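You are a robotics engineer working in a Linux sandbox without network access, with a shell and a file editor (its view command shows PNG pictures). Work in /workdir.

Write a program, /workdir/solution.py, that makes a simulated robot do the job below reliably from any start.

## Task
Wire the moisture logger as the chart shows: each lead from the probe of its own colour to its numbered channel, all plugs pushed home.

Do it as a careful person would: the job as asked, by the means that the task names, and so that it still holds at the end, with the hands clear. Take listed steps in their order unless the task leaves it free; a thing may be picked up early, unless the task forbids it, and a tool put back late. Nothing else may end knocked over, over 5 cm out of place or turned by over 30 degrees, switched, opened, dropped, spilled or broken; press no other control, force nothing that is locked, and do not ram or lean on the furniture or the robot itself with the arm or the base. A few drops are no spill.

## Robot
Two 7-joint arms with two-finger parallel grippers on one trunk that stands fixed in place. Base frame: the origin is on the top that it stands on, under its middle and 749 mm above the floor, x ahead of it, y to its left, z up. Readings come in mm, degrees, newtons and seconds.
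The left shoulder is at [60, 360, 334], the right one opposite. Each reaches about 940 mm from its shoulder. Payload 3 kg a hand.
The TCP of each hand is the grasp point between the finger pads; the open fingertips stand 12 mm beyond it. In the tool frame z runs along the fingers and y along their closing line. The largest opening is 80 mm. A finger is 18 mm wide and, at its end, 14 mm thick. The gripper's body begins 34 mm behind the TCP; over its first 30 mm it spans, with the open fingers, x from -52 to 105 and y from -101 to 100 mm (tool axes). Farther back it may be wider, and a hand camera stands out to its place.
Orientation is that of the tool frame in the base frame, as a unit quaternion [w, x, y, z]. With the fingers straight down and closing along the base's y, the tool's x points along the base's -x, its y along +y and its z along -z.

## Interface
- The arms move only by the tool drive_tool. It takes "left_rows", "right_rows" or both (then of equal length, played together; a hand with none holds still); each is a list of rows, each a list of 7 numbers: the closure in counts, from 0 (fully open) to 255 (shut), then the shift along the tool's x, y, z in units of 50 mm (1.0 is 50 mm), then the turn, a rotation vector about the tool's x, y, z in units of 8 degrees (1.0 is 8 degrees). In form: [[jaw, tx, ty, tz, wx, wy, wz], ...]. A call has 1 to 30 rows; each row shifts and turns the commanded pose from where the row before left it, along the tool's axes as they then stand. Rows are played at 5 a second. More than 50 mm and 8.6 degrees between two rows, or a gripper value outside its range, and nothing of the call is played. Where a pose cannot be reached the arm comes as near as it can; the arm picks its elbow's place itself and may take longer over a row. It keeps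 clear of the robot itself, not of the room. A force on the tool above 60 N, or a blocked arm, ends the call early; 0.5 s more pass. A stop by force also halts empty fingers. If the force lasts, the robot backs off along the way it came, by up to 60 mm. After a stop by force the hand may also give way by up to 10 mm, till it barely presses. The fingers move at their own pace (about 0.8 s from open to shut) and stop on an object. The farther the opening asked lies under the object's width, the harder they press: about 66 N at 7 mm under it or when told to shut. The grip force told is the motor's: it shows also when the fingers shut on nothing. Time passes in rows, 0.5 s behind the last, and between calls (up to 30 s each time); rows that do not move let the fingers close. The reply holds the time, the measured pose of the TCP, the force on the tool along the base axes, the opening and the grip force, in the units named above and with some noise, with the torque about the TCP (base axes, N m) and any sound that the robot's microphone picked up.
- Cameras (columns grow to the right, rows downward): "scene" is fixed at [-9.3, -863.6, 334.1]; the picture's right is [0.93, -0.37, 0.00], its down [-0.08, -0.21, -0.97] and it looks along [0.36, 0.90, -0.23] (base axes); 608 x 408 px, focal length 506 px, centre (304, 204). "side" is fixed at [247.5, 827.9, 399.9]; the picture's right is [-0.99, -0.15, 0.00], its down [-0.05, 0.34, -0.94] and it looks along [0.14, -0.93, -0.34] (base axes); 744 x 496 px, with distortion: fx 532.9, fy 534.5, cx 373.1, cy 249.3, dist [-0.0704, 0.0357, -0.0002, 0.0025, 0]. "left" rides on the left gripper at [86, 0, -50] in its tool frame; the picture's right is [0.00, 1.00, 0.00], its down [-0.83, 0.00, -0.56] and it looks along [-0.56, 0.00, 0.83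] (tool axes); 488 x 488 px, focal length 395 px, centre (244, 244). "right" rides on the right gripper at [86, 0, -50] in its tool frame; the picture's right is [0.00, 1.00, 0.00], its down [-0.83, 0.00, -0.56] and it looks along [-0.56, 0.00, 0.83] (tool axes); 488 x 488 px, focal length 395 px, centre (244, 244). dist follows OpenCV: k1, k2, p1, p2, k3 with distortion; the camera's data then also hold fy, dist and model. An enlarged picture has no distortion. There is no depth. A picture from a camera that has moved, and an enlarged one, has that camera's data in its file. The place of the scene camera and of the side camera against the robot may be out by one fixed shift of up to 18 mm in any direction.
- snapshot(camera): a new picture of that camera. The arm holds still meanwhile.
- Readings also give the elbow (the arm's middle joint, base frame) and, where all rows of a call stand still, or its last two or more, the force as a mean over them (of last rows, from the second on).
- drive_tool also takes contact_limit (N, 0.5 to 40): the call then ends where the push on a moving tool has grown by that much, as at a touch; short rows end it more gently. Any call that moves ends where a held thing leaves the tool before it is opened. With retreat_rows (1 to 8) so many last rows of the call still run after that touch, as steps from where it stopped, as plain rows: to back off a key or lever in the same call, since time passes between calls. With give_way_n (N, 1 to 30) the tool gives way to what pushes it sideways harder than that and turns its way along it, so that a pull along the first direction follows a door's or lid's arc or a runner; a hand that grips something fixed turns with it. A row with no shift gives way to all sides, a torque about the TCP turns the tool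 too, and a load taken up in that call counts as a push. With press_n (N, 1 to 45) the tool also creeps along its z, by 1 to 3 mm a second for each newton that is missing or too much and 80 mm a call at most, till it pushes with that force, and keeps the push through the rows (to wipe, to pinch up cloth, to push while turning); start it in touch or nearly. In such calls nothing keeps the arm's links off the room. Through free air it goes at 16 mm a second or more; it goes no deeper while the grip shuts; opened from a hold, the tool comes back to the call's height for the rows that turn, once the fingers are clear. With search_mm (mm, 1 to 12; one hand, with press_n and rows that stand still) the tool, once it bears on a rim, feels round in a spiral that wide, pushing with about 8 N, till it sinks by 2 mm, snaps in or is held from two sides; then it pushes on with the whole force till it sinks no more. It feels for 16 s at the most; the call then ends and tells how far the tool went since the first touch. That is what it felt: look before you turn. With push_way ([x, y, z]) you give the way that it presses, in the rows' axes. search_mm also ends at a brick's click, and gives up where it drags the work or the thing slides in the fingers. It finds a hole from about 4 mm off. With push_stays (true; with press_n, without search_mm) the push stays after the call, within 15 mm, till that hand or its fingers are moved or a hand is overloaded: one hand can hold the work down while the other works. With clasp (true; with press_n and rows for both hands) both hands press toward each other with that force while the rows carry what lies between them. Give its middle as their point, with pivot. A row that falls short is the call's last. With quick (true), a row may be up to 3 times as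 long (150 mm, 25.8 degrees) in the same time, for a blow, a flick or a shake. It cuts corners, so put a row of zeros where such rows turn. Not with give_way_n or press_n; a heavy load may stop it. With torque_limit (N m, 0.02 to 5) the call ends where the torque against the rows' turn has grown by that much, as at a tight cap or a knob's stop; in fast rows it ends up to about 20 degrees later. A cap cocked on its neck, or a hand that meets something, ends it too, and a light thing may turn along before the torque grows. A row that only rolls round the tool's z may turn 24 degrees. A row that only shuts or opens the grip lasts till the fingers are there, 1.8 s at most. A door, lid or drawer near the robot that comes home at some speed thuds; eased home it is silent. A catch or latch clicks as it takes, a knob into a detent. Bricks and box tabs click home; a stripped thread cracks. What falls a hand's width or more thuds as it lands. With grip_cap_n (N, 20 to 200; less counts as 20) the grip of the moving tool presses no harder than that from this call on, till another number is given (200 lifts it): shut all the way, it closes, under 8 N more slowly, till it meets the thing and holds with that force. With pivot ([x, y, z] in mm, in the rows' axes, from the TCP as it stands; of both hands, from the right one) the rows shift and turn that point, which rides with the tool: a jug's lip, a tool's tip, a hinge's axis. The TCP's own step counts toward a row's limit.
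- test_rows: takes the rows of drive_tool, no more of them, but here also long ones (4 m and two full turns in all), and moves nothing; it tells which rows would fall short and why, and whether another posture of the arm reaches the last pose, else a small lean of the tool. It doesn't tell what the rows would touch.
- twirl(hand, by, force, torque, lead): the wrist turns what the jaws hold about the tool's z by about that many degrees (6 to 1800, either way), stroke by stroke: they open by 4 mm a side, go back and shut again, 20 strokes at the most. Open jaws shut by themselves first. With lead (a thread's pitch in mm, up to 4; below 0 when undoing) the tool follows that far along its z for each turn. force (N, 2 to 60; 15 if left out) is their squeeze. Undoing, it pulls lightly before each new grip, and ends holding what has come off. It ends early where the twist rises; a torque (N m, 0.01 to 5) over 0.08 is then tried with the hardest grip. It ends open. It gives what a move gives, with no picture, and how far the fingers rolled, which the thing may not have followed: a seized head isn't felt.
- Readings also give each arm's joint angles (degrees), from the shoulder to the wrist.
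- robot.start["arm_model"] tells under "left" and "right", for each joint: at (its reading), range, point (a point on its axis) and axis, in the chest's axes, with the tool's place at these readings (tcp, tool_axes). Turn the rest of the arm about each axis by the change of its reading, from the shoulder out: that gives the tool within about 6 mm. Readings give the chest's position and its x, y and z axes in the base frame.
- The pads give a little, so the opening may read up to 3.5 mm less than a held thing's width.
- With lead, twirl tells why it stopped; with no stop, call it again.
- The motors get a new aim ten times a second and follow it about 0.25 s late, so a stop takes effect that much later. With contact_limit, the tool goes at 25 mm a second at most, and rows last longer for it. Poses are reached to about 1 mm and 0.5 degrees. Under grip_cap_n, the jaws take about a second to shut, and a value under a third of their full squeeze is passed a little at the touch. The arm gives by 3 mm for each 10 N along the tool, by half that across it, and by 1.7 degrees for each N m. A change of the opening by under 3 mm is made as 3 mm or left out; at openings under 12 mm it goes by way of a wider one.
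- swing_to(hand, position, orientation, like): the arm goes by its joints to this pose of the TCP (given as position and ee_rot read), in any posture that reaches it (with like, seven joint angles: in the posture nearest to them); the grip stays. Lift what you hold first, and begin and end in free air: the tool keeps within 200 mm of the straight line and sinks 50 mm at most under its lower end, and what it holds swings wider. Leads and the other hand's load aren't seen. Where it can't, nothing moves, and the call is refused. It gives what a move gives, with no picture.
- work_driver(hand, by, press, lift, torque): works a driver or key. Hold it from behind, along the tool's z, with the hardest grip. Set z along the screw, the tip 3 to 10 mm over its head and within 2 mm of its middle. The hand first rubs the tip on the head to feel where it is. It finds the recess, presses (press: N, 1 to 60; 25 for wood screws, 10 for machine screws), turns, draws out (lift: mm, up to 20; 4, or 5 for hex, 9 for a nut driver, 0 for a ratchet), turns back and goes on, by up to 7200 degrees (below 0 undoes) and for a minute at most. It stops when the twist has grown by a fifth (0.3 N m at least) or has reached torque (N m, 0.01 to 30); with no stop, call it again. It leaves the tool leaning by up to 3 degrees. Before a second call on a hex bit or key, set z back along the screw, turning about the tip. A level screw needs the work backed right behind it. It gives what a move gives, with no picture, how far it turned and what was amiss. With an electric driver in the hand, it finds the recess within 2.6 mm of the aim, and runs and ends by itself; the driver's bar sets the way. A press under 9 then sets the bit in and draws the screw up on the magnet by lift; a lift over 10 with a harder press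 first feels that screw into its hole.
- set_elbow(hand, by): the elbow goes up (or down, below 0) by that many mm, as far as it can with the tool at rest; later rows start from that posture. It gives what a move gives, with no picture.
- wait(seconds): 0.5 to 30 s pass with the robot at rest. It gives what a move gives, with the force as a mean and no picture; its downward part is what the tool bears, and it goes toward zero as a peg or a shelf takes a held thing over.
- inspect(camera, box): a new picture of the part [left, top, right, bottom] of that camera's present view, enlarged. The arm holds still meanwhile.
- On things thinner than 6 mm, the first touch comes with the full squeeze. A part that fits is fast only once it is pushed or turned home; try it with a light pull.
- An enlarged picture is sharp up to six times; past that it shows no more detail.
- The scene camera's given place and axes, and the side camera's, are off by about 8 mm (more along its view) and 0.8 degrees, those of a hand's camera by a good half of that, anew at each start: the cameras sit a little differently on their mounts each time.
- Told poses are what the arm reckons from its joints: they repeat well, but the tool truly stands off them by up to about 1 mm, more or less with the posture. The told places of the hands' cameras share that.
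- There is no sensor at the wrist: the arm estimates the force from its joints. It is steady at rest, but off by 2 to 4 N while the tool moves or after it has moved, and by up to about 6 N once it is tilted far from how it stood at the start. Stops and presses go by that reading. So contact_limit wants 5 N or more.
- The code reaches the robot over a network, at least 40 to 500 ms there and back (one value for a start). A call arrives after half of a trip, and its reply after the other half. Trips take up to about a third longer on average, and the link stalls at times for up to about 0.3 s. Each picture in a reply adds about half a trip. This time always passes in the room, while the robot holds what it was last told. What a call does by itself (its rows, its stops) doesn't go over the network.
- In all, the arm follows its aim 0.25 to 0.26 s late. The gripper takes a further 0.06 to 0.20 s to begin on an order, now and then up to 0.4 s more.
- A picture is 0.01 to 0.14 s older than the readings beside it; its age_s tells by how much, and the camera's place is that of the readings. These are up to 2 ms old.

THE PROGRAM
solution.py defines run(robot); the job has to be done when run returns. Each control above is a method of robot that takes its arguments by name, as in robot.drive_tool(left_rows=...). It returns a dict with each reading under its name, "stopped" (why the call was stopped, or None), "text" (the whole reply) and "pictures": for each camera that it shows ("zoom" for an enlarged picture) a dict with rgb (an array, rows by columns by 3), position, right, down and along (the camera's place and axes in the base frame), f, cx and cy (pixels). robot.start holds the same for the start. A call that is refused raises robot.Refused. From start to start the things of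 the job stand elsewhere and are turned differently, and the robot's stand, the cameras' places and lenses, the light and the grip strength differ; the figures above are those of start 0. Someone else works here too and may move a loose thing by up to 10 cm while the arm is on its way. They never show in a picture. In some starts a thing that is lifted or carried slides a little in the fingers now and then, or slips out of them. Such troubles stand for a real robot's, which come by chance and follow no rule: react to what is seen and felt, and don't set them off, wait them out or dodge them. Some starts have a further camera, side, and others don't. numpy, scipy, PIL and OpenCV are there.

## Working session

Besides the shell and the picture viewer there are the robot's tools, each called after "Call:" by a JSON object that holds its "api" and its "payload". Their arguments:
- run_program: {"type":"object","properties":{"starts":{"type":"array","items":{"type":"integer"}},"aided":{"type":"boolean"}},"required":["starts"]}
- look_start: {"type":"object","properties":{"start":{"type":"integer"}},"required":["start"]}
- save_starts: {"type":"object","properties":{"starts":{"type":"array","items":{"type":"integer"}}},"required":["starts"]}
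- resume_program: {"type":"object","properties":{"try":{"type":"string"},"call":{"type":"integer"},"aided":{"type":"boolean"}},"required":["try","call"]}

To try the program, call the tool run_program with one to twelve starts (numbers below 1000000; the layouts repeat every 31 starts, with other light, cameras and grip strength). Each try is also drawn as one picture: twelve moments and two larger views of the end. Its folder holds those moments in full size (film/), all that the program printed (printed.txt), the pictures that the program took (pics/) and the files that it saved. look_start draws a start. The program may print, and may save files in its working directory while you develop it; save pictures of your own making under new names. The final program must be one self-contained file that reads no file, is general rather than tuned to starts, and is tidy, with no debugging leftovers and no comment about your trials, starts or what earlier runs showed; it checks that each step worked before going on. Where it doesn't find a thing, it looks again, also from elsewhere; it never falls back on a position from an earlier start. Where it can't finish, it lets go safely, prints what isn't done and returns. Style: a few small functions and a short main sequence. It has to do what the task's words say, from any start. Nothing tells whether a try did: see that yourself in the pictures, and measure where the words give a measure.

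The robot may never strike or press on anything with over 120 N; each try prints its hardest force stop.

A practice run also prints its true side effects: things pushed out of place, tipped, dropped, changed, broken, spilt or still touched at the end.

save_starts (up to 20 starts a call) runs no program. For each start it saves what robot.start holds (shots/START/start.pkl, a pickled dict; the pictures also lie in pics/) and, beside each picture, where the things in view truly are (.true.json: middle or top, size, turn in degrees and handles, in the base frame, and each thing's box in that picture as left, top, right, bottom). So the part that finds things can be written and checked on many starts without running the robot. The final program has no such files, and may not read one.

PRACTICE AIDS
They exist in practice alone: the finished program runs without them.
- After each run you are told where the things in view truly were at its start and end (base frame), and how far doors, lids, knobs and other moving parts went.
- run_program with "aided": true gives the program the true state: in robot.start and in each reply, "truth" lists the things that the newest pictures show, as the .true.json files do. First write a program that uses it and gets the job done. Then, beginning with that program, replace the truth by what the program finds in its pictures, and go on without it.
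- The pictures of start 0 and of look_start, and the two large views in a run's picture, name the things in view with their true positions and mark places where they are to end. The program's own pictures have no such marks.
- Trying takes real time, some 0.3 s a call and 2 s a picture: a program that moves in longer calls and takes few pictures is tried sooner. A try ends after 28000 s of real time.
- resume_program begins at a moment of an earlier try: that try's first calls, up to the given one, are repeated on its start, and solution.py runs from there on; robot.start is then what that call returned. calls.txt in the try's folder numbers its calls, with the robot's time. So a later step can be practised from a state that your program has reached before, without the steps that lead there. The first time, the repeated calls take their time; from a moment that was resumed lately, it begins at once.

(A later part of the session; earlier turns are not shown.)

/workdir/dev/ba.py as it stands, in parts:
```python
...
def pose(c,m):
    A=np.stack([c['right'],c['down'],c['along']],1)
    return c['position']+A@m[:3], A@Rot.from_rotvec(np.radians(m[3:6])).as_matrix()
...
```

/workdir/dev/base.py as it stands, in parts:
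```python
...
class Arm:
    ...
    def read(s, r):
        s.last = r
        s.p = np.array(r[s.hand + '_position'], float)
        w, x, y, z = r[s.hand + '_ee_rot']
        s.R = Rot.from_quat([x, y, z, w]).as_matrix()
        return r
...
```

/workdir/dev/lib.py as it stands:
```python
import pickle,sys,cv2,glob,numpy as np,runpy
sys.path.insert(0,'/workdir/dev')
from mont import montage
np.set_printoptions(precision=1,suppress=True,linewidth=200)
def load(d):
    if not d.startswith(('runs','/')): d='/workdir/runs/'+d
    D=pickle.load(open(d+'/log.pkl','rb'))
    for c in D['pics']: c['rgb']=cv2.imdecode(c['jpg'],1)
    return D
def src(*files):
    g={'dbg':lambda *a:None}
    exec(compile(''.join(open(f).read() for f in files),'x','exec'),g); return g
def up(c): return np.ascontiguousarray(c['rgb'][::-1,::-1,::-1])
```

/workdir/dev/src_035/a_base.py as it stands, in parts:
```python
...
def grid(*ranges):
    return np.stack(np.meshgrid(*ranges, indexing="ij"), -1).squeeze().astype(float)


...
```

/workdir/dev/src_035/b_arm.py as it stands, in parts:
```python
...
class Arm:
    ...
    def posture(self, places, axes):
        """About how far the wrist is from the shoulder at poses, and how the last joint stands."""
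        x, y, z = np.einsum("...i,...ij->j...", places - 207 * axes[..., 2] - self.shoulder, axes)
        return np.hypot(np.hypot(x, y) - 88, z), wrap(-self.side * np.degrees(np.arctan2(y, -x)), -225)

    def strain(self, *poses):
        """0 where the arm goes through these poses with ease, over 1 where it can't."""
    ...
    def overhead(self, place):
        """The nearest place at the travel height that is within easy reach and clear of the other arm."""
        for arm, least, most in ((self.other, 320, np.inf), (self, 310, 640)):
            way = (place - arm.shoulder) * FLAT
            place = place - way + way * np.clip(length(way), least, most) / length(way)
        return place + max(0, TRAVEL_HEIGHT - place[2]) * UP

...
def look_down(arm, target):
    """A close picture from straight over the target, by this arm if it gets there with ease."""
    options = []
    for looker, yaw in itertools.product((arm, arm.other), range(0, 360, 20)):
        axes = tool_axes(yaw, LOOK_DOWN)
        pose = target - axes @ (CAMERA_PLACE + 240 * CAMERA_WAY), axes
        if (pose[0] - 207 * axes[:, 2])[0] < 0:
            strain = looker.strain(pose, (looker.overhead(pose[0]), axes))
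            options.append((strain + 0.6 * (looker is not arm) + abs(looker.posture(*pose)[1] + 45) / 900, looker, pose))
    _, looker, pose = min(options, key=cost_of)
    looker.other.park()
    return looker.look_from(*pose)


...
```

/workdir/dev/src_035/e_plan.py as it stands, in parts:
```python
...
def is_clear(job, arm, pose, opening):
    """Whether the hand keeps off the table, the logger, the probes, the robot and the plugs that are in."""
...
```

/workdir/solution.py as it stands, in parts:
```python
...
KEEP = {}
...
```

```bash
cd /workdir && cat src/e_plan.py
```

```text
# ---------------------------------------------------------------- choosing a grip

Grip = namedtuple("Grip", "turns skew leans shifts tips opening widths squeeze minds_cords cost")
FIRM = Grip([0], 0, [0, -16, 8, 16], [-3, -8, 4], 0.0, 21, (11, 14.5), 200, 1, 0)
BY_SIDES = Grip([0, 180], 18, [0, 16, 34], [0, -9, 9], 0.0, 23, (10, 15), 40, 0.6, 2)
BY_ENDS = Grip([90, -90], 18, [0, 18, 34], [0, -6], 9.5, 45, (29, 38), 40, 0, 2.5)
BY_CORD = Grip([0], 0, [0], [0], 0.0, 15, (1.5, 6), 20, 1, 3)
TRAILING = 100.0  # A plug that is farther than this from the fingers trails behind them.
KEPT_TURN = 0.4  # A plug that is laid down springs back, and keeps about this share of its turn.
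MIDDLE = np.array([-210.0, 0.0, 6.0])

Job = namedtuple("Job", "arms sockets order filled tries")
Rest = namedtuple("Rest", "cost spot yaw settled")
Hold = namedtuple("Hold", "cost arm plug grip behind place yaw lean flip")
HAND_BODY = np.vstack([part.reshape(-1, 3) for part in (
    *(grid([-x, x], np.linspace(-101, 101, 15), z) for x, z in ((21, -34), (27, -50), (32, -90))),
    *(grid(x, [-18, 0, 18], z) for x, z in ((-52, -45), (-42, -45), (-32, -45), (50, -60), (74, -56), (95, -44), (113, -58))))])


def is_clear(job, arm, pose, opening):
    """Whether the hand keeps off the table, the logger, the probes, the robot and the plugs that are in."""
    fingers = np.vstack([grid([-9, 9], np.linspace(-1, 1, 5) * (opening / 2 + 14), 12),
                         grid([-13, 13], np.linspace(-1, 1, 5) * (opening / 2 + 20), -25)]).reshape(-1, 3)
    points = pose[0] + np.vstack([HAND_BODY, fingers]) @ pose[1].T
    x, y, z = points.T
    plugged = (x > -65) & (abs(y[:, None] - [socket.y for socket in job.filled]) < 11).any(1)
    top = np.select([(x > -3) & (abs(y) < 155), (x > -3) & (abs(y) < 435), plugged, (x > -6) & (abs(y) < 435)],
                    [105.5, 71, 56, 35], -9)
    on_robot = arm.bench.on_robot(points) & (z < 35) | (length((points - arm.other.shoulder) * FLAT) < 95)
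    return (z > top).all() and z[:len(HAND_BODY)].min() > 13 and not on_robot.any()


def pose_of(hold):
    return hold.place, tool_axes(hold.yaw, hold.lean, hold.flip)


def raised(pose, height):
    return pose[0] * FLAT + height * UP, pose[1]


def shifted(pose, x=0.0, z=0.0):
    return pose[0] + [x, 0, z], pose[1]


def turning(turn, roll=0.0):
    return Rotation.from_euler("zx", [turn, roll], degrees=True).as_matrix()


def route(hold, goal, turn, roll=0.0):
    """The hand's poses from a hold to a goal. They stay low, off the logger and off the robot."""
    back = hold.place - hold.plug.retreat * heading(hold.yaw if hold.grip is BY_CORD else hold.plug.yaw) + 16 * UP
    back[0] = min(back[0], max(hold.place[0], -125))
    bow = np.linspace(*np.minimum([back, goal], [-125, np.inf, 0]), 5)
    for centre, radius in ((hold.arm.shoulder, 390), (hold.arm.bench.local(np.zeros(3)), 180)):
        ways = (bow - centre) * FLAT
        bow = np.minimum(bow + ways * np.maximum(0, radius / length(ways) - 1)[:, None], [-65, np.inf, 0])
    places = [hold.place, back, *(np.vstack([back, bow, goal]) * FLAT + CARRY_HEIGHT * UP), goal]
    return [(place, turning(turn * share, roll * share) @ pose_of(hold)[1])
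            for place, share in zip(places, np.clip(np.arange(-3, 7) / 4, 0, 1))]


def crowding(obstacles, grip, place, yaw):
    """0 where no lead is under or between the fingers but the one they want, 1 or more where they have no room."""
    other_plugs, other_leads, leads = obstacles
    under = patch(range(-10, 11, 2), np.arange(grip.widths[1] / 2 + 3, grip.opening / 2 + 15))
    between = patch(range(-5, 6) if grip is BY_ENDS else range(-10, 11), np.arange(max(2, grip.widths[0] / 2)))
    cords = read_map(leads, place, yaw, under) / 0.04
    return (read_map(other_plugs, place, yaw, under) / 0.03 + read_map(other_leads, place, yaw, between) / 0.06
            + min(cords, grip.minds_cords))


def holds(job, table, plug):
    """All the ways to take hold of a plug, or of its cord, that have room and are in reach."""
    spots = [(grip, 0, plug.place, plug.yaw) for grip in (FIRM, BY_SIDES, BY_ENDS)]
    obstacles = table.obstacles(plug.colour)
    for grip, behind, spot, way in spots + [(BY_CORD, *spot) for spot in table.trace_cord(plug)]:
        for turn, skew, shift in itertools.product(grip.turns, {0, grip.skew}, grip.shifts):
            skew = np.clip(wrap(-2 * (way + turn)) / 2, -skew, skew)
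            yaw = way + turn + skew
            place = (spot + shift * heading(yaw)) * FLAT
            crowd = crowding(obstacles, grip, place, yaw)
            if crowd >= 1:
                continue
            cost = grip.cost + 1.5 * crowd + behind / 90 + abs(skew) / 14 + abs(shift - grip.shifts[0]) / 12
            for arm, lean, flip in itertools.product(job.arms, grip.leans, (0, 180)):
                axes = tool_axes(yaw, lean, flip)
                pose = place + (grip.tips + abs(axes[2]) @ [9, 0, 12]) * UP, axes
                strain = arm.strain(pose)
                if strain < 1 and is_clear(job, arm, pose, grip.opening):
                    yield Hold(cost + strain + abs(lean) / 80, arm, plug, grip, behind, pose[0], yaw, lean, flip)


def earlier_tries(job, plug):
    return [(hold, poses) for hold, poses in job.tries if hold.plug.socket == plug.socket]


def staleness(job, hold):
    """Grows with every earlier try at the same plug, the more the more it was like this one."""
    return sum(0.4 + (length(old.place - hold.place) < 35) * (1.2 + 3 * (old.arm is hold.arm and old.flip == hold.flip))
               for old, _ in earlier_tries(job, hold.plug) if old.grip is hold.grip)


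def turn_home(plug):
    """The turn that points a plug at the logger without curling its cord."""
    return -wrap(plug.yaw, -90 if plug.is_left else -270)


def roll_at(socket, arms):
    """How far the hand rolls about the plug, to keep off an arm's foot that stands beside the socket."""
    return sum(37 * arm.side for arm in arms if length(arm.shoulder * FLAT - [0, socket.y, 0]) < 215)


def route_to_socket(hold):
    """The hand's poses until the pin stands just before its socket."""
    turn, place = turn_home(hold.plug), np.array([-BARREL_HALF - RUN_UP, hold.plug.socket.y, SOCKET_HEIGHT - 1])
    roll = roll_at(hold.plug.socket, (hold.arm, hold.arm.other))
    return route(hold, place + turning(turn, roll) @ (hold.place - hold.plug.place), turn, roll)


def is_workable(job, hold, poses):
    if hold.grip is FIRM:
        poses = [*poses, shifted(poses[-1], x=RUN_UP)]
    return hold.arm.strain(*poses) < 1 and all(is_clear(job, hold.arm, pose, hold.grip.opening) for pose in poses[:0:-1])


def firm_holds(job, plug):
    for lean, flip, arm in itertools.product(FIRM.leans, (0, 180), job.arms):
        yield Hold(0, arm, plug, FIRM, 0, plug.place - 3 * heading(plug.yaw) + 8 * UP, plug.yaw, lean, flip)


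def is_handy(job, plug):
    """Whether a plug that lay so could go straight into its socket."""
    return any(hold.arm.strain(pose_of(hold)) < 0.6
               and is_clear(job, hold.arm, shifted(pose_of(hold), x=15), FIRM.opening)
               and is_workable(job, hold, route_to_socket(hold)) for hold in firm_holds(job, plug))


def overhung(job, colour, places, margin=0.0):
    """Whether places are where the lead of this colour hangs once it is wired."""
    right, left = sorted(socket.y for socket in job.sockets if socket.colour == colour)
    x, y, _ = places.T
    return (x > -175 - margin) & (y > right - 40 - margin) & (y < left + 40 + margin)


def resting_places(job, table, plug, trailing):
    """Places and yaws to lay a plug down in, the best first: where it settles handy, or else near the middle."""
    spots = grid(np.arange(-335, -120, 15), np.arange(-440, 441, 20), 6).reshape(-1, 3)
    spots = spots[length(spots - plug.place) > 60]
    settled = spots + 25 * heading(yaw_of(plug.place - spots))
    base_costs = length(spots - plug.place) + abs(spots[:, 1]) / 4
    base_costs += 300 * sum(overhung(job, colour, spots, 25) for colour in job.order[:job.order.index(plug.colour)])
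    base_costs += 150 * sum(length(spots - poses[-1][0]) < 70 for _, poses in earlier_tries(job, plug))
    options = []
    for share in [0] if trailing else [0, 0.5, 1]:
        turn = np.clip(share * turn_home(plug), -95, 95)
        yaws = yaw_of(plug.place - spots) if trailing else np.full(len(spots), plug.yaw + KEPT_TURN * turn)
        costs = base_costs + 250 * table.tightness(plug.colour, spots, yaws)
        costs += abs(abs(turn_home(plug) - KEPT_TURN * turn) - 90)
        options += [Rest(cost, spot, yaw + (1 - KEPT_TURN) * turn, plug._replace(place=place, yaw=yaw, retreat=0))
                    for cost, spot, yaw, place in zip(costs, spots, yaws, settled)]
    handy = (rest for rest in sorted(options, key=cost_of) if is_handy(job, rest.settled))
    central = (rest for rest in sorted(options, key=lambda rest: rest.cost + 3 * length(rest.spot - MIDDLE))
               if length(rest.spot - MIDDLE) < max(150 * (rest.yaw != plug.yaw), length(plug.place - MIDDLE) - 50))
    return [*itertools.islice(handy, 200), *itertools.islice(central, 400 if trailing else 150)]


def route_to_rest(job, hold, rests):
    """The hand's poses that leave the plug in the first of the resting places that it gets to, or None."""
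    wired = [[SLEEVE_PLACE, socket.y, 0] for socket in job.filled if socket.colour == hold.plug.colour]
    if hold.grip is BY_CORD and any(length(hold.place - end) < 150 for end in wired):
        return None
    for _, spot, yaw, _ in rests:
        if hold.behind > TRAILING:
            turn = wrap(yaw - hold.yaw)
            goal = spot * FLAT - hold.behind * heading(yaw) + hold.place * UP
        else:
            turn = yaw - hold.plug.yaw
            goal = spot + turning(turn) @ (hold.place - hold.plug.place)
        if abs(turn) < 100 and all(150 < length(goal - end) < CORD_LENGTH - hold.behind - 30 for end in wired):
            poses = route(hold, goal, turn)
            if is_workable(job, hold, poses):
                return poses
    return None


def mates_of(table, plug):
    return [mate for mate in table.plugs if mate.colour == plug.colour and mate.place is not plug.place]


def assigned(job, table, plug):
    """The plug with its socket: the left one for a lead's left end, so that its cord makes no loop.

    A pin is backed out from under a cord; where a try left the plug in its place, the next does the opposite.
    """
    pair, mates = sorted(socket for socket in job.sockets if socket.colour == plug.colour), mates_of(table, plug)
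    is_left = plug.place[1] > mates[0].place[1] if mates else plug.yaw > 0
    socket = (max if is_left else min)(socket for socket in pair if socket not in job.filled)
    plug = plug._replace(socket=socket, is_left=socket == pair[1], retreat=45 * table.is_pinned(plug))
    for old, _ in earlier_tries(job, plug)[-1:]:
        if length(old.plug.place - plug.place) < 50:
            return plug._replace(retreat=45 - old.plug.retreat)
    return plug


def awkwardness(job, place):
    """How hard a plug is to take at this place, for being near to the logger or to an arm's foot."""
    to_foot = min(length((place - arm.shoulder) * FLAT) for arm in job.arms)
    return max(0, place[0] + 190) / 20 + max(0, 290 - to_foot) / 12


def delay(job, table, plug, colour):
    """How well a plug can wait while the lead of this colour is wired.

    Plugs in its way go first, from the rear. Then goes the end that drags or shoves its mate to the better place.
    """
    if plug.colour != colour:
        return plug.place[0] / 20 - 15 + 5 * sum(old.plug.socket == plug.socket for old, _ in job.tries[-12:])
    for mate in mates_of(table, plug):
        way = mate.place - [SLEEVE_PLACE, plug.socket.y, 6]
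        slack = CORD_LENGTH + 25 - length(way)
        if slack < 0:
            return awkwardness(job, mate.place + slack * way / length(way)) - slack / 60
        return max(awkwardness(job, mate.place + shove * heading(mate.yaw)) for shove in (0, slack / 2))
    return 0


def plans_to_unplug(job, socket):
    """Holds with routes that pull a plug, lift its lead until it dangles and lay that out straight, the best first."""
    options = []
    for hold in firm_holds(job, Plug(socket.colour, MIDDLE, 0, socket)):
        arm, ready, routes = hold.arm, route_to_socket(hold)[-1], []
        for x, y, turn in itertools.product((-260, -230, -200), range(-160, 161, 80), (90, 45, 0)):
            axes = turning(-arm.side * turn) @ pose_of(hold)[1]
            ends = np.array([[x, y + 230 * arm.side, DANGLING_HEIGHT], [x, y - 260 * arm.side, 15]])
            poses = [shifted(ready, x=RUN_UP), ready, shifted(ready, -70, 45), *((end, axes) for end in ends)]
            cost = sum(awkwardness(job, end) for end in ends) + abs(y) / 300 + x / 100 - turn / 90
            routes.append((cost + 4 * arm.strain(*poses) ** 2, hold, poses))
        if is_clear(job._replace(filled=set(job.filled) - {socket}), arm, poses[0], FIRM.opening):
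            options.append(min(routes, key=cost_of))
    return [option[1:] for option in sorted(options, key=cost_of)]


def plans(job, table, plugs, colour):
    """Holds with their routes, the best first. Plugs of another colour than this are only laid aside."""
    options, rests = [], {}
    for plug in (assigned(job, table, plug) for plug in plugs):
        for hold in holds(job, table, plug):
            if hold.grip is not FIRM or plug.colour == colour:
                cost = hold.arm.strain(*route_to_socket(hold)) - 1.5 if hold.grip is FIRM else 0.3
                cost += delay(job, table, plug, colour) + staleness(job, hold) + 0.3 * hold.arm.parked
                options.append((hold.cost + cost, hold))
    for _, hold in sorted(options, key=cost_of):
        kind = hold.plug.socket, hold.behind > TRAILING
        if hold.grip is not FIRM and kind not in rests:
            rests[kind] = resting_places(job, table, hold.plug, kind[1])
        poses = route_to_socket(hold) if hold.grip is FIRM else route_to_rest(job, hold, rests[kind])
        if poses and is_workable(job, hold, poses):
            yield hold, poses
```

```bash
cd /workdir && cat src/f_act.py; cat dev/harness.py dev/hooks.py
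```

```text
# ---------------------------------------------------------------- handling

class Caught(Exception):
    """A hand can't get free of a cord without force."""


def take(hold):
    """Lower the fingers until they touch, and shut them; tell whether they hold what they should."""
    arm, pose = hold.arm, pose_of(hold)
    if not arm.move(raised(pose, 130), raised(pose, 95)):
        return False
    if arm.move(shifted(pose, z=12), step=20, contact_limit=9):
        arm.move(shifted(pose, z=-1.5), step=2.5, contact_limit=6)
    if arm.place[2] < hold.place[2] + 9:
        arm.set_fingers(0.0, grip_cap_n=hold.grip.squeeze)
    dbg('  took', arm.place - hold.place, arm.reply[f"{arm.hand}_grip_width"]); dbg_snap(arm)
    return arm.holds(hold.grip)


def let_go(job, arm, opening):
    """Open, wider once off the work, and go up. Where a cord hangs on a finger, go down again and step aside."""
    arm.set_fingers(opening)
    across, way = arm.axes[:, 1], []
    low = arm.place + 28 * (UP - across * across[2]), arm.axes
    for aside in grid([0, -60 - arm.place[0]], [0, 70, -70, 140, -140], 0).reshape(-1, 3):
        down, way = way[::-1], [low, (low[0] + aside, low[1])]
        if not is_clear(job, arm, way[1], opening + 30):
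            way = [low, *(raised(pose, CARRY_HEIGHT) for pose in way)]
        if arm.move(*down, *way, step=20, contact_limit=12):
            arm.set_fingers(opening + 30)
        arm.rise(contact_limit=12)
        if not arm.touched and not arm.is_draped():
            return
        dbg('  HOOKED', aside, arm.place, arm.force); dbg_snap(arm)
    if arm.touched:
        arm.move(way[-1], step=20, contact_limit=12)
        raise Caught(f"The {arm.hand} hand is caught in a cord and stays where it is, open.")


def lay_down(arm, grip, poses):
    """Carry the plug through the poses; where it catches, lower it there. Tell whether it is down."""
    arrived = arm.move(*poses[:-1], shifted(poses[-1], z=1), contact_limit=12)
    if not arrived and arm.holds(grip):
        arm.move(raised((arm.place, arm.axes), poses[-1][0][2] + 1), step=10, contact_limit=6)
    dbg('  laid', arrived, arm.place - poses[-1][0], arm.reply[f"{arm.hand}_grip_width"]); dbg_snap(arm, not arrived)
    return arm.place[2] < 40


def bear(arm, rest, force, end):
    """Step along the socket until the hand pushes with this force, is at the end, or is one step past a snap.

    The steps give way to side loads, which would bind the pin. Rest is what the force reads without a load.
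    """
    for _ in range(22):
        lack, last = arm.force - rest + [force, 0, 0], arm.snapped and force > 0
        if abs(lack[0]) < 3 or (arm.place[0] - end) * force > 0:
            return
        arm.drive(arm.rows([(arm.place + np.clip(0.2 * lack, -2.5, 2.5), arm.axes)], 2) + [np.zeros(6)] * 3)
        if last:
            return


def press(arm, rest, force, end):
    """Push and ease off again; tell how far the hand got."""
    bear(arm, rest, force, end)
    reached = arm.place[0]
    dbg('  press', (arm.place[0] - end).round(1), (arm.force - rest).round(), arm.snapped)
    bear(arm, rest, 0, end)
    return reached


def press_from_behind(arm, force):
    """Push the barrel with the fingers narrowed behind it, where they can't slip; tell whether it is there."""
    rest, arm.snapped = arm.force, False
    arm.set_fingers(6.0, grip_cap_n=FIRM.squeeze)
    return press(arm, rest, force, SLEEVE_PLACE + 10) < SLEEVE_PLACE + 9 or arm.holds(BY_SIDES) or arm.snapped


def enter(arm, ready):
    """Feel for the socket and slide the pin in up to its catch; tell how far the plug is short of home.

    A pin that jams is aslant, the more the sooner it jams, and is levelled. One that strays has missed the socket.
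    """
    for attempt in range(3):
        arm.drive(np.zeros((2, 6)), press_n=15, push_way=arm.axes[0].tolist(), search_mm=6)
        short, aside, low = ready[0] + [RUN_UP, 0, 0] - arm.place
        dbg('  push', arm.place - ready[0] - [RUN_UP, 0, 0]); dbg_snap(arm, short > 15)
        if np.hypot(aside, low) > 5 + attempt:
            return RUN_UP
        if short < 15 or attempt == 2:
            return short
        mouth = np.array([0, arm.place[1], SOCKET_HEIGHT])
        tilt = Rotation.from_euler("y", np.sign(low - 2) * 30 / max(5, PIN_LENGTH - short), degrees=True).as_matrix()
        arm.move((mouth + tilt @ (arm.place - mouth), tilt @ arm.axes), step=2)


def push_home(arm, ready):
    """Push the held plug into the socket before it until it snaps, or else back it out; tell whether it is in."""
    arm.drive(np.zeros((3, 6)))
    rest, arm.snapped = arm.force, False
    short = enter(arm, ready)
    if short < PIN_LENGTH - 10:
        press(arm, rest, 52, ready[0][0] + RUN_UP + 3)
        held = arm.place, arm.axes
        if not arm.snapped:
            arm.set_fingers(FIRM.opening)
            arm.move(behind_barrel(ready, short + 3), step=10, contact_limit=12)
            press_from_behind(arm, 52)
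        if not arm.snapped:
            arm.set_fingers(FIRM.opening)
            arm.move(held, step=10, contact_limit=12)
            arm.set_fingers(0.0)
    if arm.snapped:
        return True
    pull_out(arm, rest, ready)
    return False


def pull_out(arm, rest, ready):
    return press(arm, rest, -50, ready[0][0]) < ready[0][0] + 7 and arm.holds(FIRM)


def behind_barrel(ready, gap):
    return np.array([SLEEVE_PLACE - gap, *ready[0][1:]]), ready[1]


def carry_out(job, hold, poses):
    """Take the plug to its socket or its resting place, or else put it back."""
    arm, grip = hold.arm, hold.grip
    if take(hold):
        poses = [shifted(pose, z=arm.place[2] - hold.place[2]) for pose in poses]
        arm.move(shifted(poses[0], z=6))
        if grip is FIRM:
            done = arm.move(*poses[1:], contact_limit=12) and arm.holds(FIRM) and push_home(arm, poses[-1])
            if done:
                job.filled[hold.plug.socket] = arm, poses[-1]
        else:
            done = lay_down(arm, grip, poses[1:])
        if not done and arm.holds(grip):
            dbg('  back from', arm.place); dbg_snap(arm, True)
            reached = np.argmin([length(place - arm.place) for place, _ in poses[:-1]])
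            lay_down(arm, grip, [*poses[reached:1:-1], raised(poses[0], 30), poses[0]])
    let_go(job, arm, grip.opening + 2)


def get_ready(hold, poses):
    """Bring the hand over the hold; tell whether the arm can go the whole way from there."""
    there = hold.arm.approach(*poses[0])
    hold.arm.opening = hold.grip.opening
    return there and hold.arm.can_move(raised(poses[0], 130), *poses)


def survey(job, attempt=0):
    """Look over the whole field with the hand that is at work; each further attempt looks from elsewhere."""
    arm, x = (max if attempt else min)(job.arms, key=lambda arm: arm.parked), (-215, -130, -290)[attempt // 2]
    stops = [(arm.side * y, lean) for y, lean in ((-340, -10), (-30, LOOK_DOWN), (300, LOOK_DOWN))]
    return Table([look_with_either(arm, [x, y, 0], 440, -90 * arm.side, lean)
                  for y, lean in sorted(stops, reverse=bool(arm.place[1] > 0))], job.filled)


def handle_one_plug(job, table, colour):
    """Look closely at the most pressing plug of this lead, or in its way, and move it on; tell whether there is one."""
    plugs = [plug for plug in table.plugs if plug.colour == colour or overhung(job, colour, plug.place)]
    first = next(plans(job, table, plugs, colour), None)
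    dbg_plan('plan', table, job.filled, first)
    if first is None:
        return False
    aim = first[0]
    table = Table(table.views + [look_down(aim.arm, aim.place)], job.filled)
    same = [plug for plug in table.plugs if plug.colour == aim.plug.colour and length(plug.place - aim.plug.place) < 30]
    for hold, poses in itertools.islice(plans(job, table, same, colour), 3):
        dbg_plan(' close', table, job.filled, (hold, poses))
        job.tries.append((hold, poses))
        if get_ready(hold, poses):
            carry_out(job, hold, poses)
            return True
        dbg('  NOT READY')
    job.tries.append(first)
    return True


def is_home(job, arm, ready):
    """Press a plug that was put in once more, if the fingers get to it; tell whether it is still there."""
    pose = behind_barrel(ready, 9)
    there = arm.approach(*pose)
    arm.opening = FIRM.opening
    reached = there and arm.move(raised(pose, 130)) and arm.move(pose, contact_limit=9)
    home = not reached or press_from_behind(arm, 45)
    dbg('  ck' if home else 'GONE', int(ready[0][1]), reached, arm.reply[f"{arm.hand}_grip_width"])
    let_go(job, arm, FIRM.opening)
    return home


def lay_out_anew(job, socket):
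    """Pull a plug out again, to lift the lead's other end from where the fingers can't use it."""
    for hold, (seat, *poses) in plans_to_unplug(job, socket):
        arm = hold.arm
        if get_ready(hold, [seat, *poses]):
            if arm.move(raised(seat, 130)) and arm.move(seat, contact_limit=9):
                rest = arm.force
                arm.set_fingers(0.0, grip_cap_n=FIRM.squeeze)
                dbg('ANEW', arm.hand, hold.lean, hold.flip, round(socket.y), arm.reply[f"{arm.hand}_grip_width"], poses[2][0], poses[3][0]); dbg_snap(arm)
                if arm.holds(FIRM) and pull_out(arm, rest, poses[0]):
                    del job.filled[socket]
                    lay_down(arm, FIRM, poses)
            let_go(job, arm, FIRM.opening + 2)
            return
        dbg('  NOT READY TO PULL')


def wire_lead(job, colour):
    """Clear other plugs out of a lead's way, and plug in both of its ends; begin anew if the second won't go."""
    idle = effort = 0
    for _ in range(26):
        wired = [socket for socket in job.filled if socket.colour == colour]
        if len(wired) == 2 or idle == 6:
            return
        if wired and effort + 2 * idle >= 6:
            lay_out_anew(job, wired[0])
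            effort = 0
        idle = 0 if handle_one_plug(job, survey(job, idle), colour) else idle + 1
        effort += len(wired)


def must_wait(job, colour):
    """Whether this lead's plug would bar the way to a cramped socket that is still empty."""
    return any(own.colour == colour and 0 < abs(own.y - other.y) < 100 and roll_at(other, job.arms)
               for own, other in itertools.product(job.sockets, repeat=2) if other not in job.filled)


def wire(job):
    """Wire the leads from the front to the rear, check every plug, and go round again for what is missing."""
    plugs = survey(job).plugs
    depths = [-np.mean([plug.place[0] for plug in plugs if plug.colour == colour] or MIDDLE[0]) for colour in job.order]
    job.order.sort(key=lambda colour: (must_wait(job, colour), depths[colour]))
    dbg('order', ''.join('rygbwk'[c] for c in job.order))
    for _ in range(3):
        for colour in job.order:
            if not must_wait(job, colour):
                wire_lead(job, colour)
        if len(job.filled) == len(job.sockets):
            for socket, seat in sorted(job.filled.items(), key=lambda item: item[1][0].side):
                if not roll_at(socket, job.arms) and not is_home(job, *seat):
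                    del job.filled[socket]
        if len(job.filled) == len(job.sockets):
            return


def run(robot):
    bench = Bench()
    arms = [Arm(robot, "left", bench), Arm(robot, "right", bench)]
    arms[0].other, arms[1].other = arms[1], arms[0]
    sockets = locate_logger(arms) and (find_sockets(arms, 300) or find_sockets(arms, 330))
    if not sockets:
        print("Nothing is wired: the logger, the probes or the chart could not be made out.")
        return
    job = Job(arms, sockets, order=list(range(len(COLOURS))), filled={}, tries=[])
    dbg(*['%s%d' % ('rygbwk'[c], round(y)) for c, y in sockets], arms[0].shoulder[:2], arms[1].shoulder[:2]); KEEP.update(bench=(bench.origin, bench.yaw), mounts={a.hand: a.mount for a in arms}, order=job.order)
    try:
        wire(job)
        dbg_end(arms, sockets)
        for arm in arms:
            arm.park()
    except Caught as trouble:
        print(trouble)
    for socket in sockets:
        if socket not in job.filled:
            print(f"Not done: the {COLOURS[socket.colour]} lead is not in its",
                  "channel." if socket.y in CHANNEL_PLACES else "probe.")


# ---- development harness
import sys, pickle, time
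_run = run
LOG = []
TAG = ['']
class _Spy:
    def __init__(s, robot): s._r = robot; s.start = robot.start; s.Refused = robot.Refused; s.n = 0; s.t = 0; s.truth = robot.start.get('truth'); s.f = open('trace.txt', 'w', buffering=1)
    def __getattr__(s, name):
        def call(**kw):
            s.n += 1
            who = '/'.join(f.f_code.co_name for f in _frames())
            try: r = getattr(s._r, name)(**kw)
            except s.Refused as e:
                print(s.n, name, who, 'REFUSED', e, file=s.f); raise
            s.t = r.get('t', s.t); s.truth = r.get('truth', s.truth)
            h = kw.get('hand') or ('left' if 'left_rows' in kw else 'right' if 'right_rows' in kw else None)
            extra = [l[:230] for l in r['text'].split('\n') if not l.startswith(('left_', 'right_', 'chest', 't:', 'left joints', 'right joints'))]
            for c in r['pictures'].values():
                LOG.append(dict(c, cam=kw.get('camera'), who=who, tag=TAG[0], truth=r.get('truth'), call=s.n)); extra = ['pic %d' % (len(LOG) - 1)]
            st = ' '.join('%s=%s' % (k[:5], r[h + '_' + k]) for k in ('position', 'ft_force', 'grip_width', 'joint angles')).replace(', ', ',') if h and 't' in r else ''
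            if name != 'wait': print(s.n, s.t, name, h, who, st, *extra, file=s.f)
            return r
        return call
def _frames():
    f = sys._getframe(2); out = []
    while f and f.f_code.co_name != 'run': out.append(f); f = f.f_back
    return out[::-1]
def dbg(*a):
    print('[%d %.0fs p%d]' % (SPY.n, SPY.t, len(LOG) - 1), *a)
def run(robot):
    global SPY
    real = sys.stdout; sys.stdout = open('out.txt', 'w', buffering=1); np.set_printoptions(precision=1, suppress=True, linewidth=200)
    SPY = _Spy(robot); t = time.time()
    try: _run(SPY)
    finally:
        print('real %.0f s, cpu %.0f s' % (time.time() - t, time.process_time()))
        for c in LOG: c['jpg'] = cv2.imencode('.jpg', c.pop('rgb'), [cv2.IMWRITE_JPEG_QUALITY, 97, cv2.IMWRITE_JPEG_SAMPLING_FACTOR, cv2.IMWRITE_JPEG_SAMPLING_FACTOR_444])[1]
        pickle.dump(dict(pics=LOG, **KEEP), open('log.pkl', 'wb')); sys.stdout = real
KEEP = {}

SCORES = []
import os
def dbg_score(p, s): SCORES.append((p, s))
def dbg_snap(arm, do=True): do and arm.robot.snapshot(camera=arm.hand)
def dbg_plan(tag, table, filled, plan):
    im = draw_table(table, filled, SCORES[:]); SCORES.clear()
    KEEP.setdefault('tables', {})[SPY.n] = dict(views=[i for v in table.views for i, c in enumerate(LOG) if c['position'] is v.picture['position']], filled=[tuple(s) for s in filled])
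    if plan:
        h, goal, s = plan[0], plan[1][-1], plan[0].plug.socket
        name = [k for k in ('FIRM', 'BY_SIDES', 'BY_ENDS', 'BY_CORD') if globals()[k] is h.grip][0]
        dbg(tag, len(filled), len(table.plugs), COLOURS[h.plug.colour], '(%.0f,%.0f,%.0f)' % (*h.plug.place[:2], h.plug.yaw), name, h.behind or '', h.arm.hand, 'lean', h.lean, 'flip', h.flip, 'cost %.1f' % h.cost, '-> (%.0f,%.0f)' % tuple(goal[0][:2]), 'sock %.0f' % s.y)
        for (p, A), col in ((pose_of(h), (0, 255, 255)), (goal, (0, 128, 255))):
            for k in (-1, 1):
                cv2.polylines(im, [np.array([_px(p + A[:, 0] * u + A[:, 1] * k * (h.grip.opening / 2 + v)) for u, v in ((-9, 0), (9, 0), (9, 14), (-9, 14))])], True, col, 1)
    else: dbg(tag, len(filled), len(table.plugs), None)
    cv2.imwrite('map_%04d.jpg' % SPY.n, im)
def dbg_end(arms, sockets):
    seen = {}
    for arm, y in ((arms[0], 310), (arms[0], 0), (arms[1], -310)):
        TAG[0] = 'end'; look_with_either(arm, [-45., y, 48], 300, 0, -20)
        for t in SPY.truth or []:
            if 'plug' in t['name']: seen[tuple(t['centre'])] = t['name'][:3], arms[0].bench.local(np.array(t['centre'])).round().astype(int).tolist()
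    dbg('END', str(sorted(seen.values(), key=lambda s: -s[1][1])).replace(' ', '').replace("'", ''))
```

```bash
cd /workdir && cp -r src dev/src_036 && cat > dev/final.sh <<'EOF'
#!/bin/sh
# final build: src without the development lines
cd /workdir
cat src/*.py | grep -v '^ *dbg' > solution.py
python3 dev/check.py $1
grep -n -i 'dbg\|KEEP\|open(\|truth\|trial\|TODO' solution.py
awk 'length > 120 {print FILENAME": "FNR": "length}' solution.py
wc -l solution.py
EOF
timeout 300 sh dev/final.sh; python3 -m pyflakes solution.py 2>&1 | head
```

```text
unused []
499:    hues = TINTS[:4] - TINTS[:4].mean(1, keepdims=True)
595:KEPT_TURN = 0.4  # A plug that is laid down springs back, and keeps about this share of its turn.
607:    """Whether the hand keeps off the table, the logger, the probes, the robot and the plugs that are in."""
695:    """How far the hand rolls about the plug, to keep off an arm's foot that stands beside the socket."""
solution.py: 292: 121
solution.py: 603: 128
solution.py: 709: 121
1100 solution.py
python3.13: No module named pyflakes
```

```bash
cd /workdir && cat dev/ed.py && cat > /tmp/e1.py <<'EOF'
import sys; sys.path.insert(0,'/workdir/dev')
def rep(f,a,b):
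    p='/workdir/src/'+f; s=open(p).read(); assert s.count(a)==1,(f,a,s.count(a)); open(p,'w').write(s.replace(a,b))
rep('b_arm.py','''            strain = looker.strain(pose, (looker.overhead(pose[0]), axes))
            options.append((strain + 0.6 * (looker is not arm) + abs(looker.posture(*pose)[1] + 45) / 900, looker, pose))
''','''            cost = looker.strain(pose, (looker.overhead(pose[0]), axes)) + abs(looker.posture(*pose)[1] + 45) / 900
            options.append((cost + 0.6 * (looker is not arm), looker, pose))
''')
rep('e_plan.py','''    *(grid(x, [-18, 0, 18], z) for x, z in ((-52, -45), (-42, -45), (-32, -45), (50, -60), (74, -56), (95, -44), (113, -58))))])
''','''    grid([-52, -42, -32], [-18, 0, 18], -45),
    *(grid(x, [-18, 0, 18], z) for x, z in ((50, -60), (74, -56), (95, -44), (113, -58))))])
''')
rep('e_plan.py','''    return hold.arm.strain(*poses) < 1 and all(is_clear(job, hold.arm, pose, hold.grip.opening) for pose in poses[:0:-1])
''','''    clear = (is_clear(job, hold.arm, pose, hold.grip.opening) for pose in poses[:0:-1])
    return hold.arm.strain(*poses) < 1 and all(clear)
''')
EOF
python3 /tmp/e1.py && timeout 560 sh dev/final.sh 1 2>&1 | tail -20
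```

```text
def ed(f,*pairs):
    s=open('/workdir/'+f).read()
    for a,b in zip(pairs[::2],pairs[1::2]):
        assert s.count(a)==1,(f,s.count(a),a)
        s=s.replace(a,b)
    open('/workdir/'+f,'w').write(s)
def sub(f,a,b,new):
    f='/workdir/'+f; s=open(f).read(); i=s.index(a); j=s.index(b,i) if b else len(s); open(f,'w').write(s[:i]+new+s[j:])
```

```bash
cd /workdir && pkill -f dev/check.py; timeout 100 sh dev/final.sh 2>&1 | tail; nproc; uptime
```

```text
unused []
499:    hues = TINTS[:4] - TINTS[:4].mean(1, keepdims=True)
595:KEPT_TURN = 0.4  # A plug that is laid down springs back, and keeps about this share of its turn.
608:    """Whether the hand keeps off the table, the logger, the probes, the robot and the plugs that are in."""
696:    """How far the hand rolls about the plug, to keep off an arm's foot that stands beside the socket."""
1102 solution.py
2
 18:36:55 up 16:12,  0 users,  load average: 0.99, 0.90, 0.50
```

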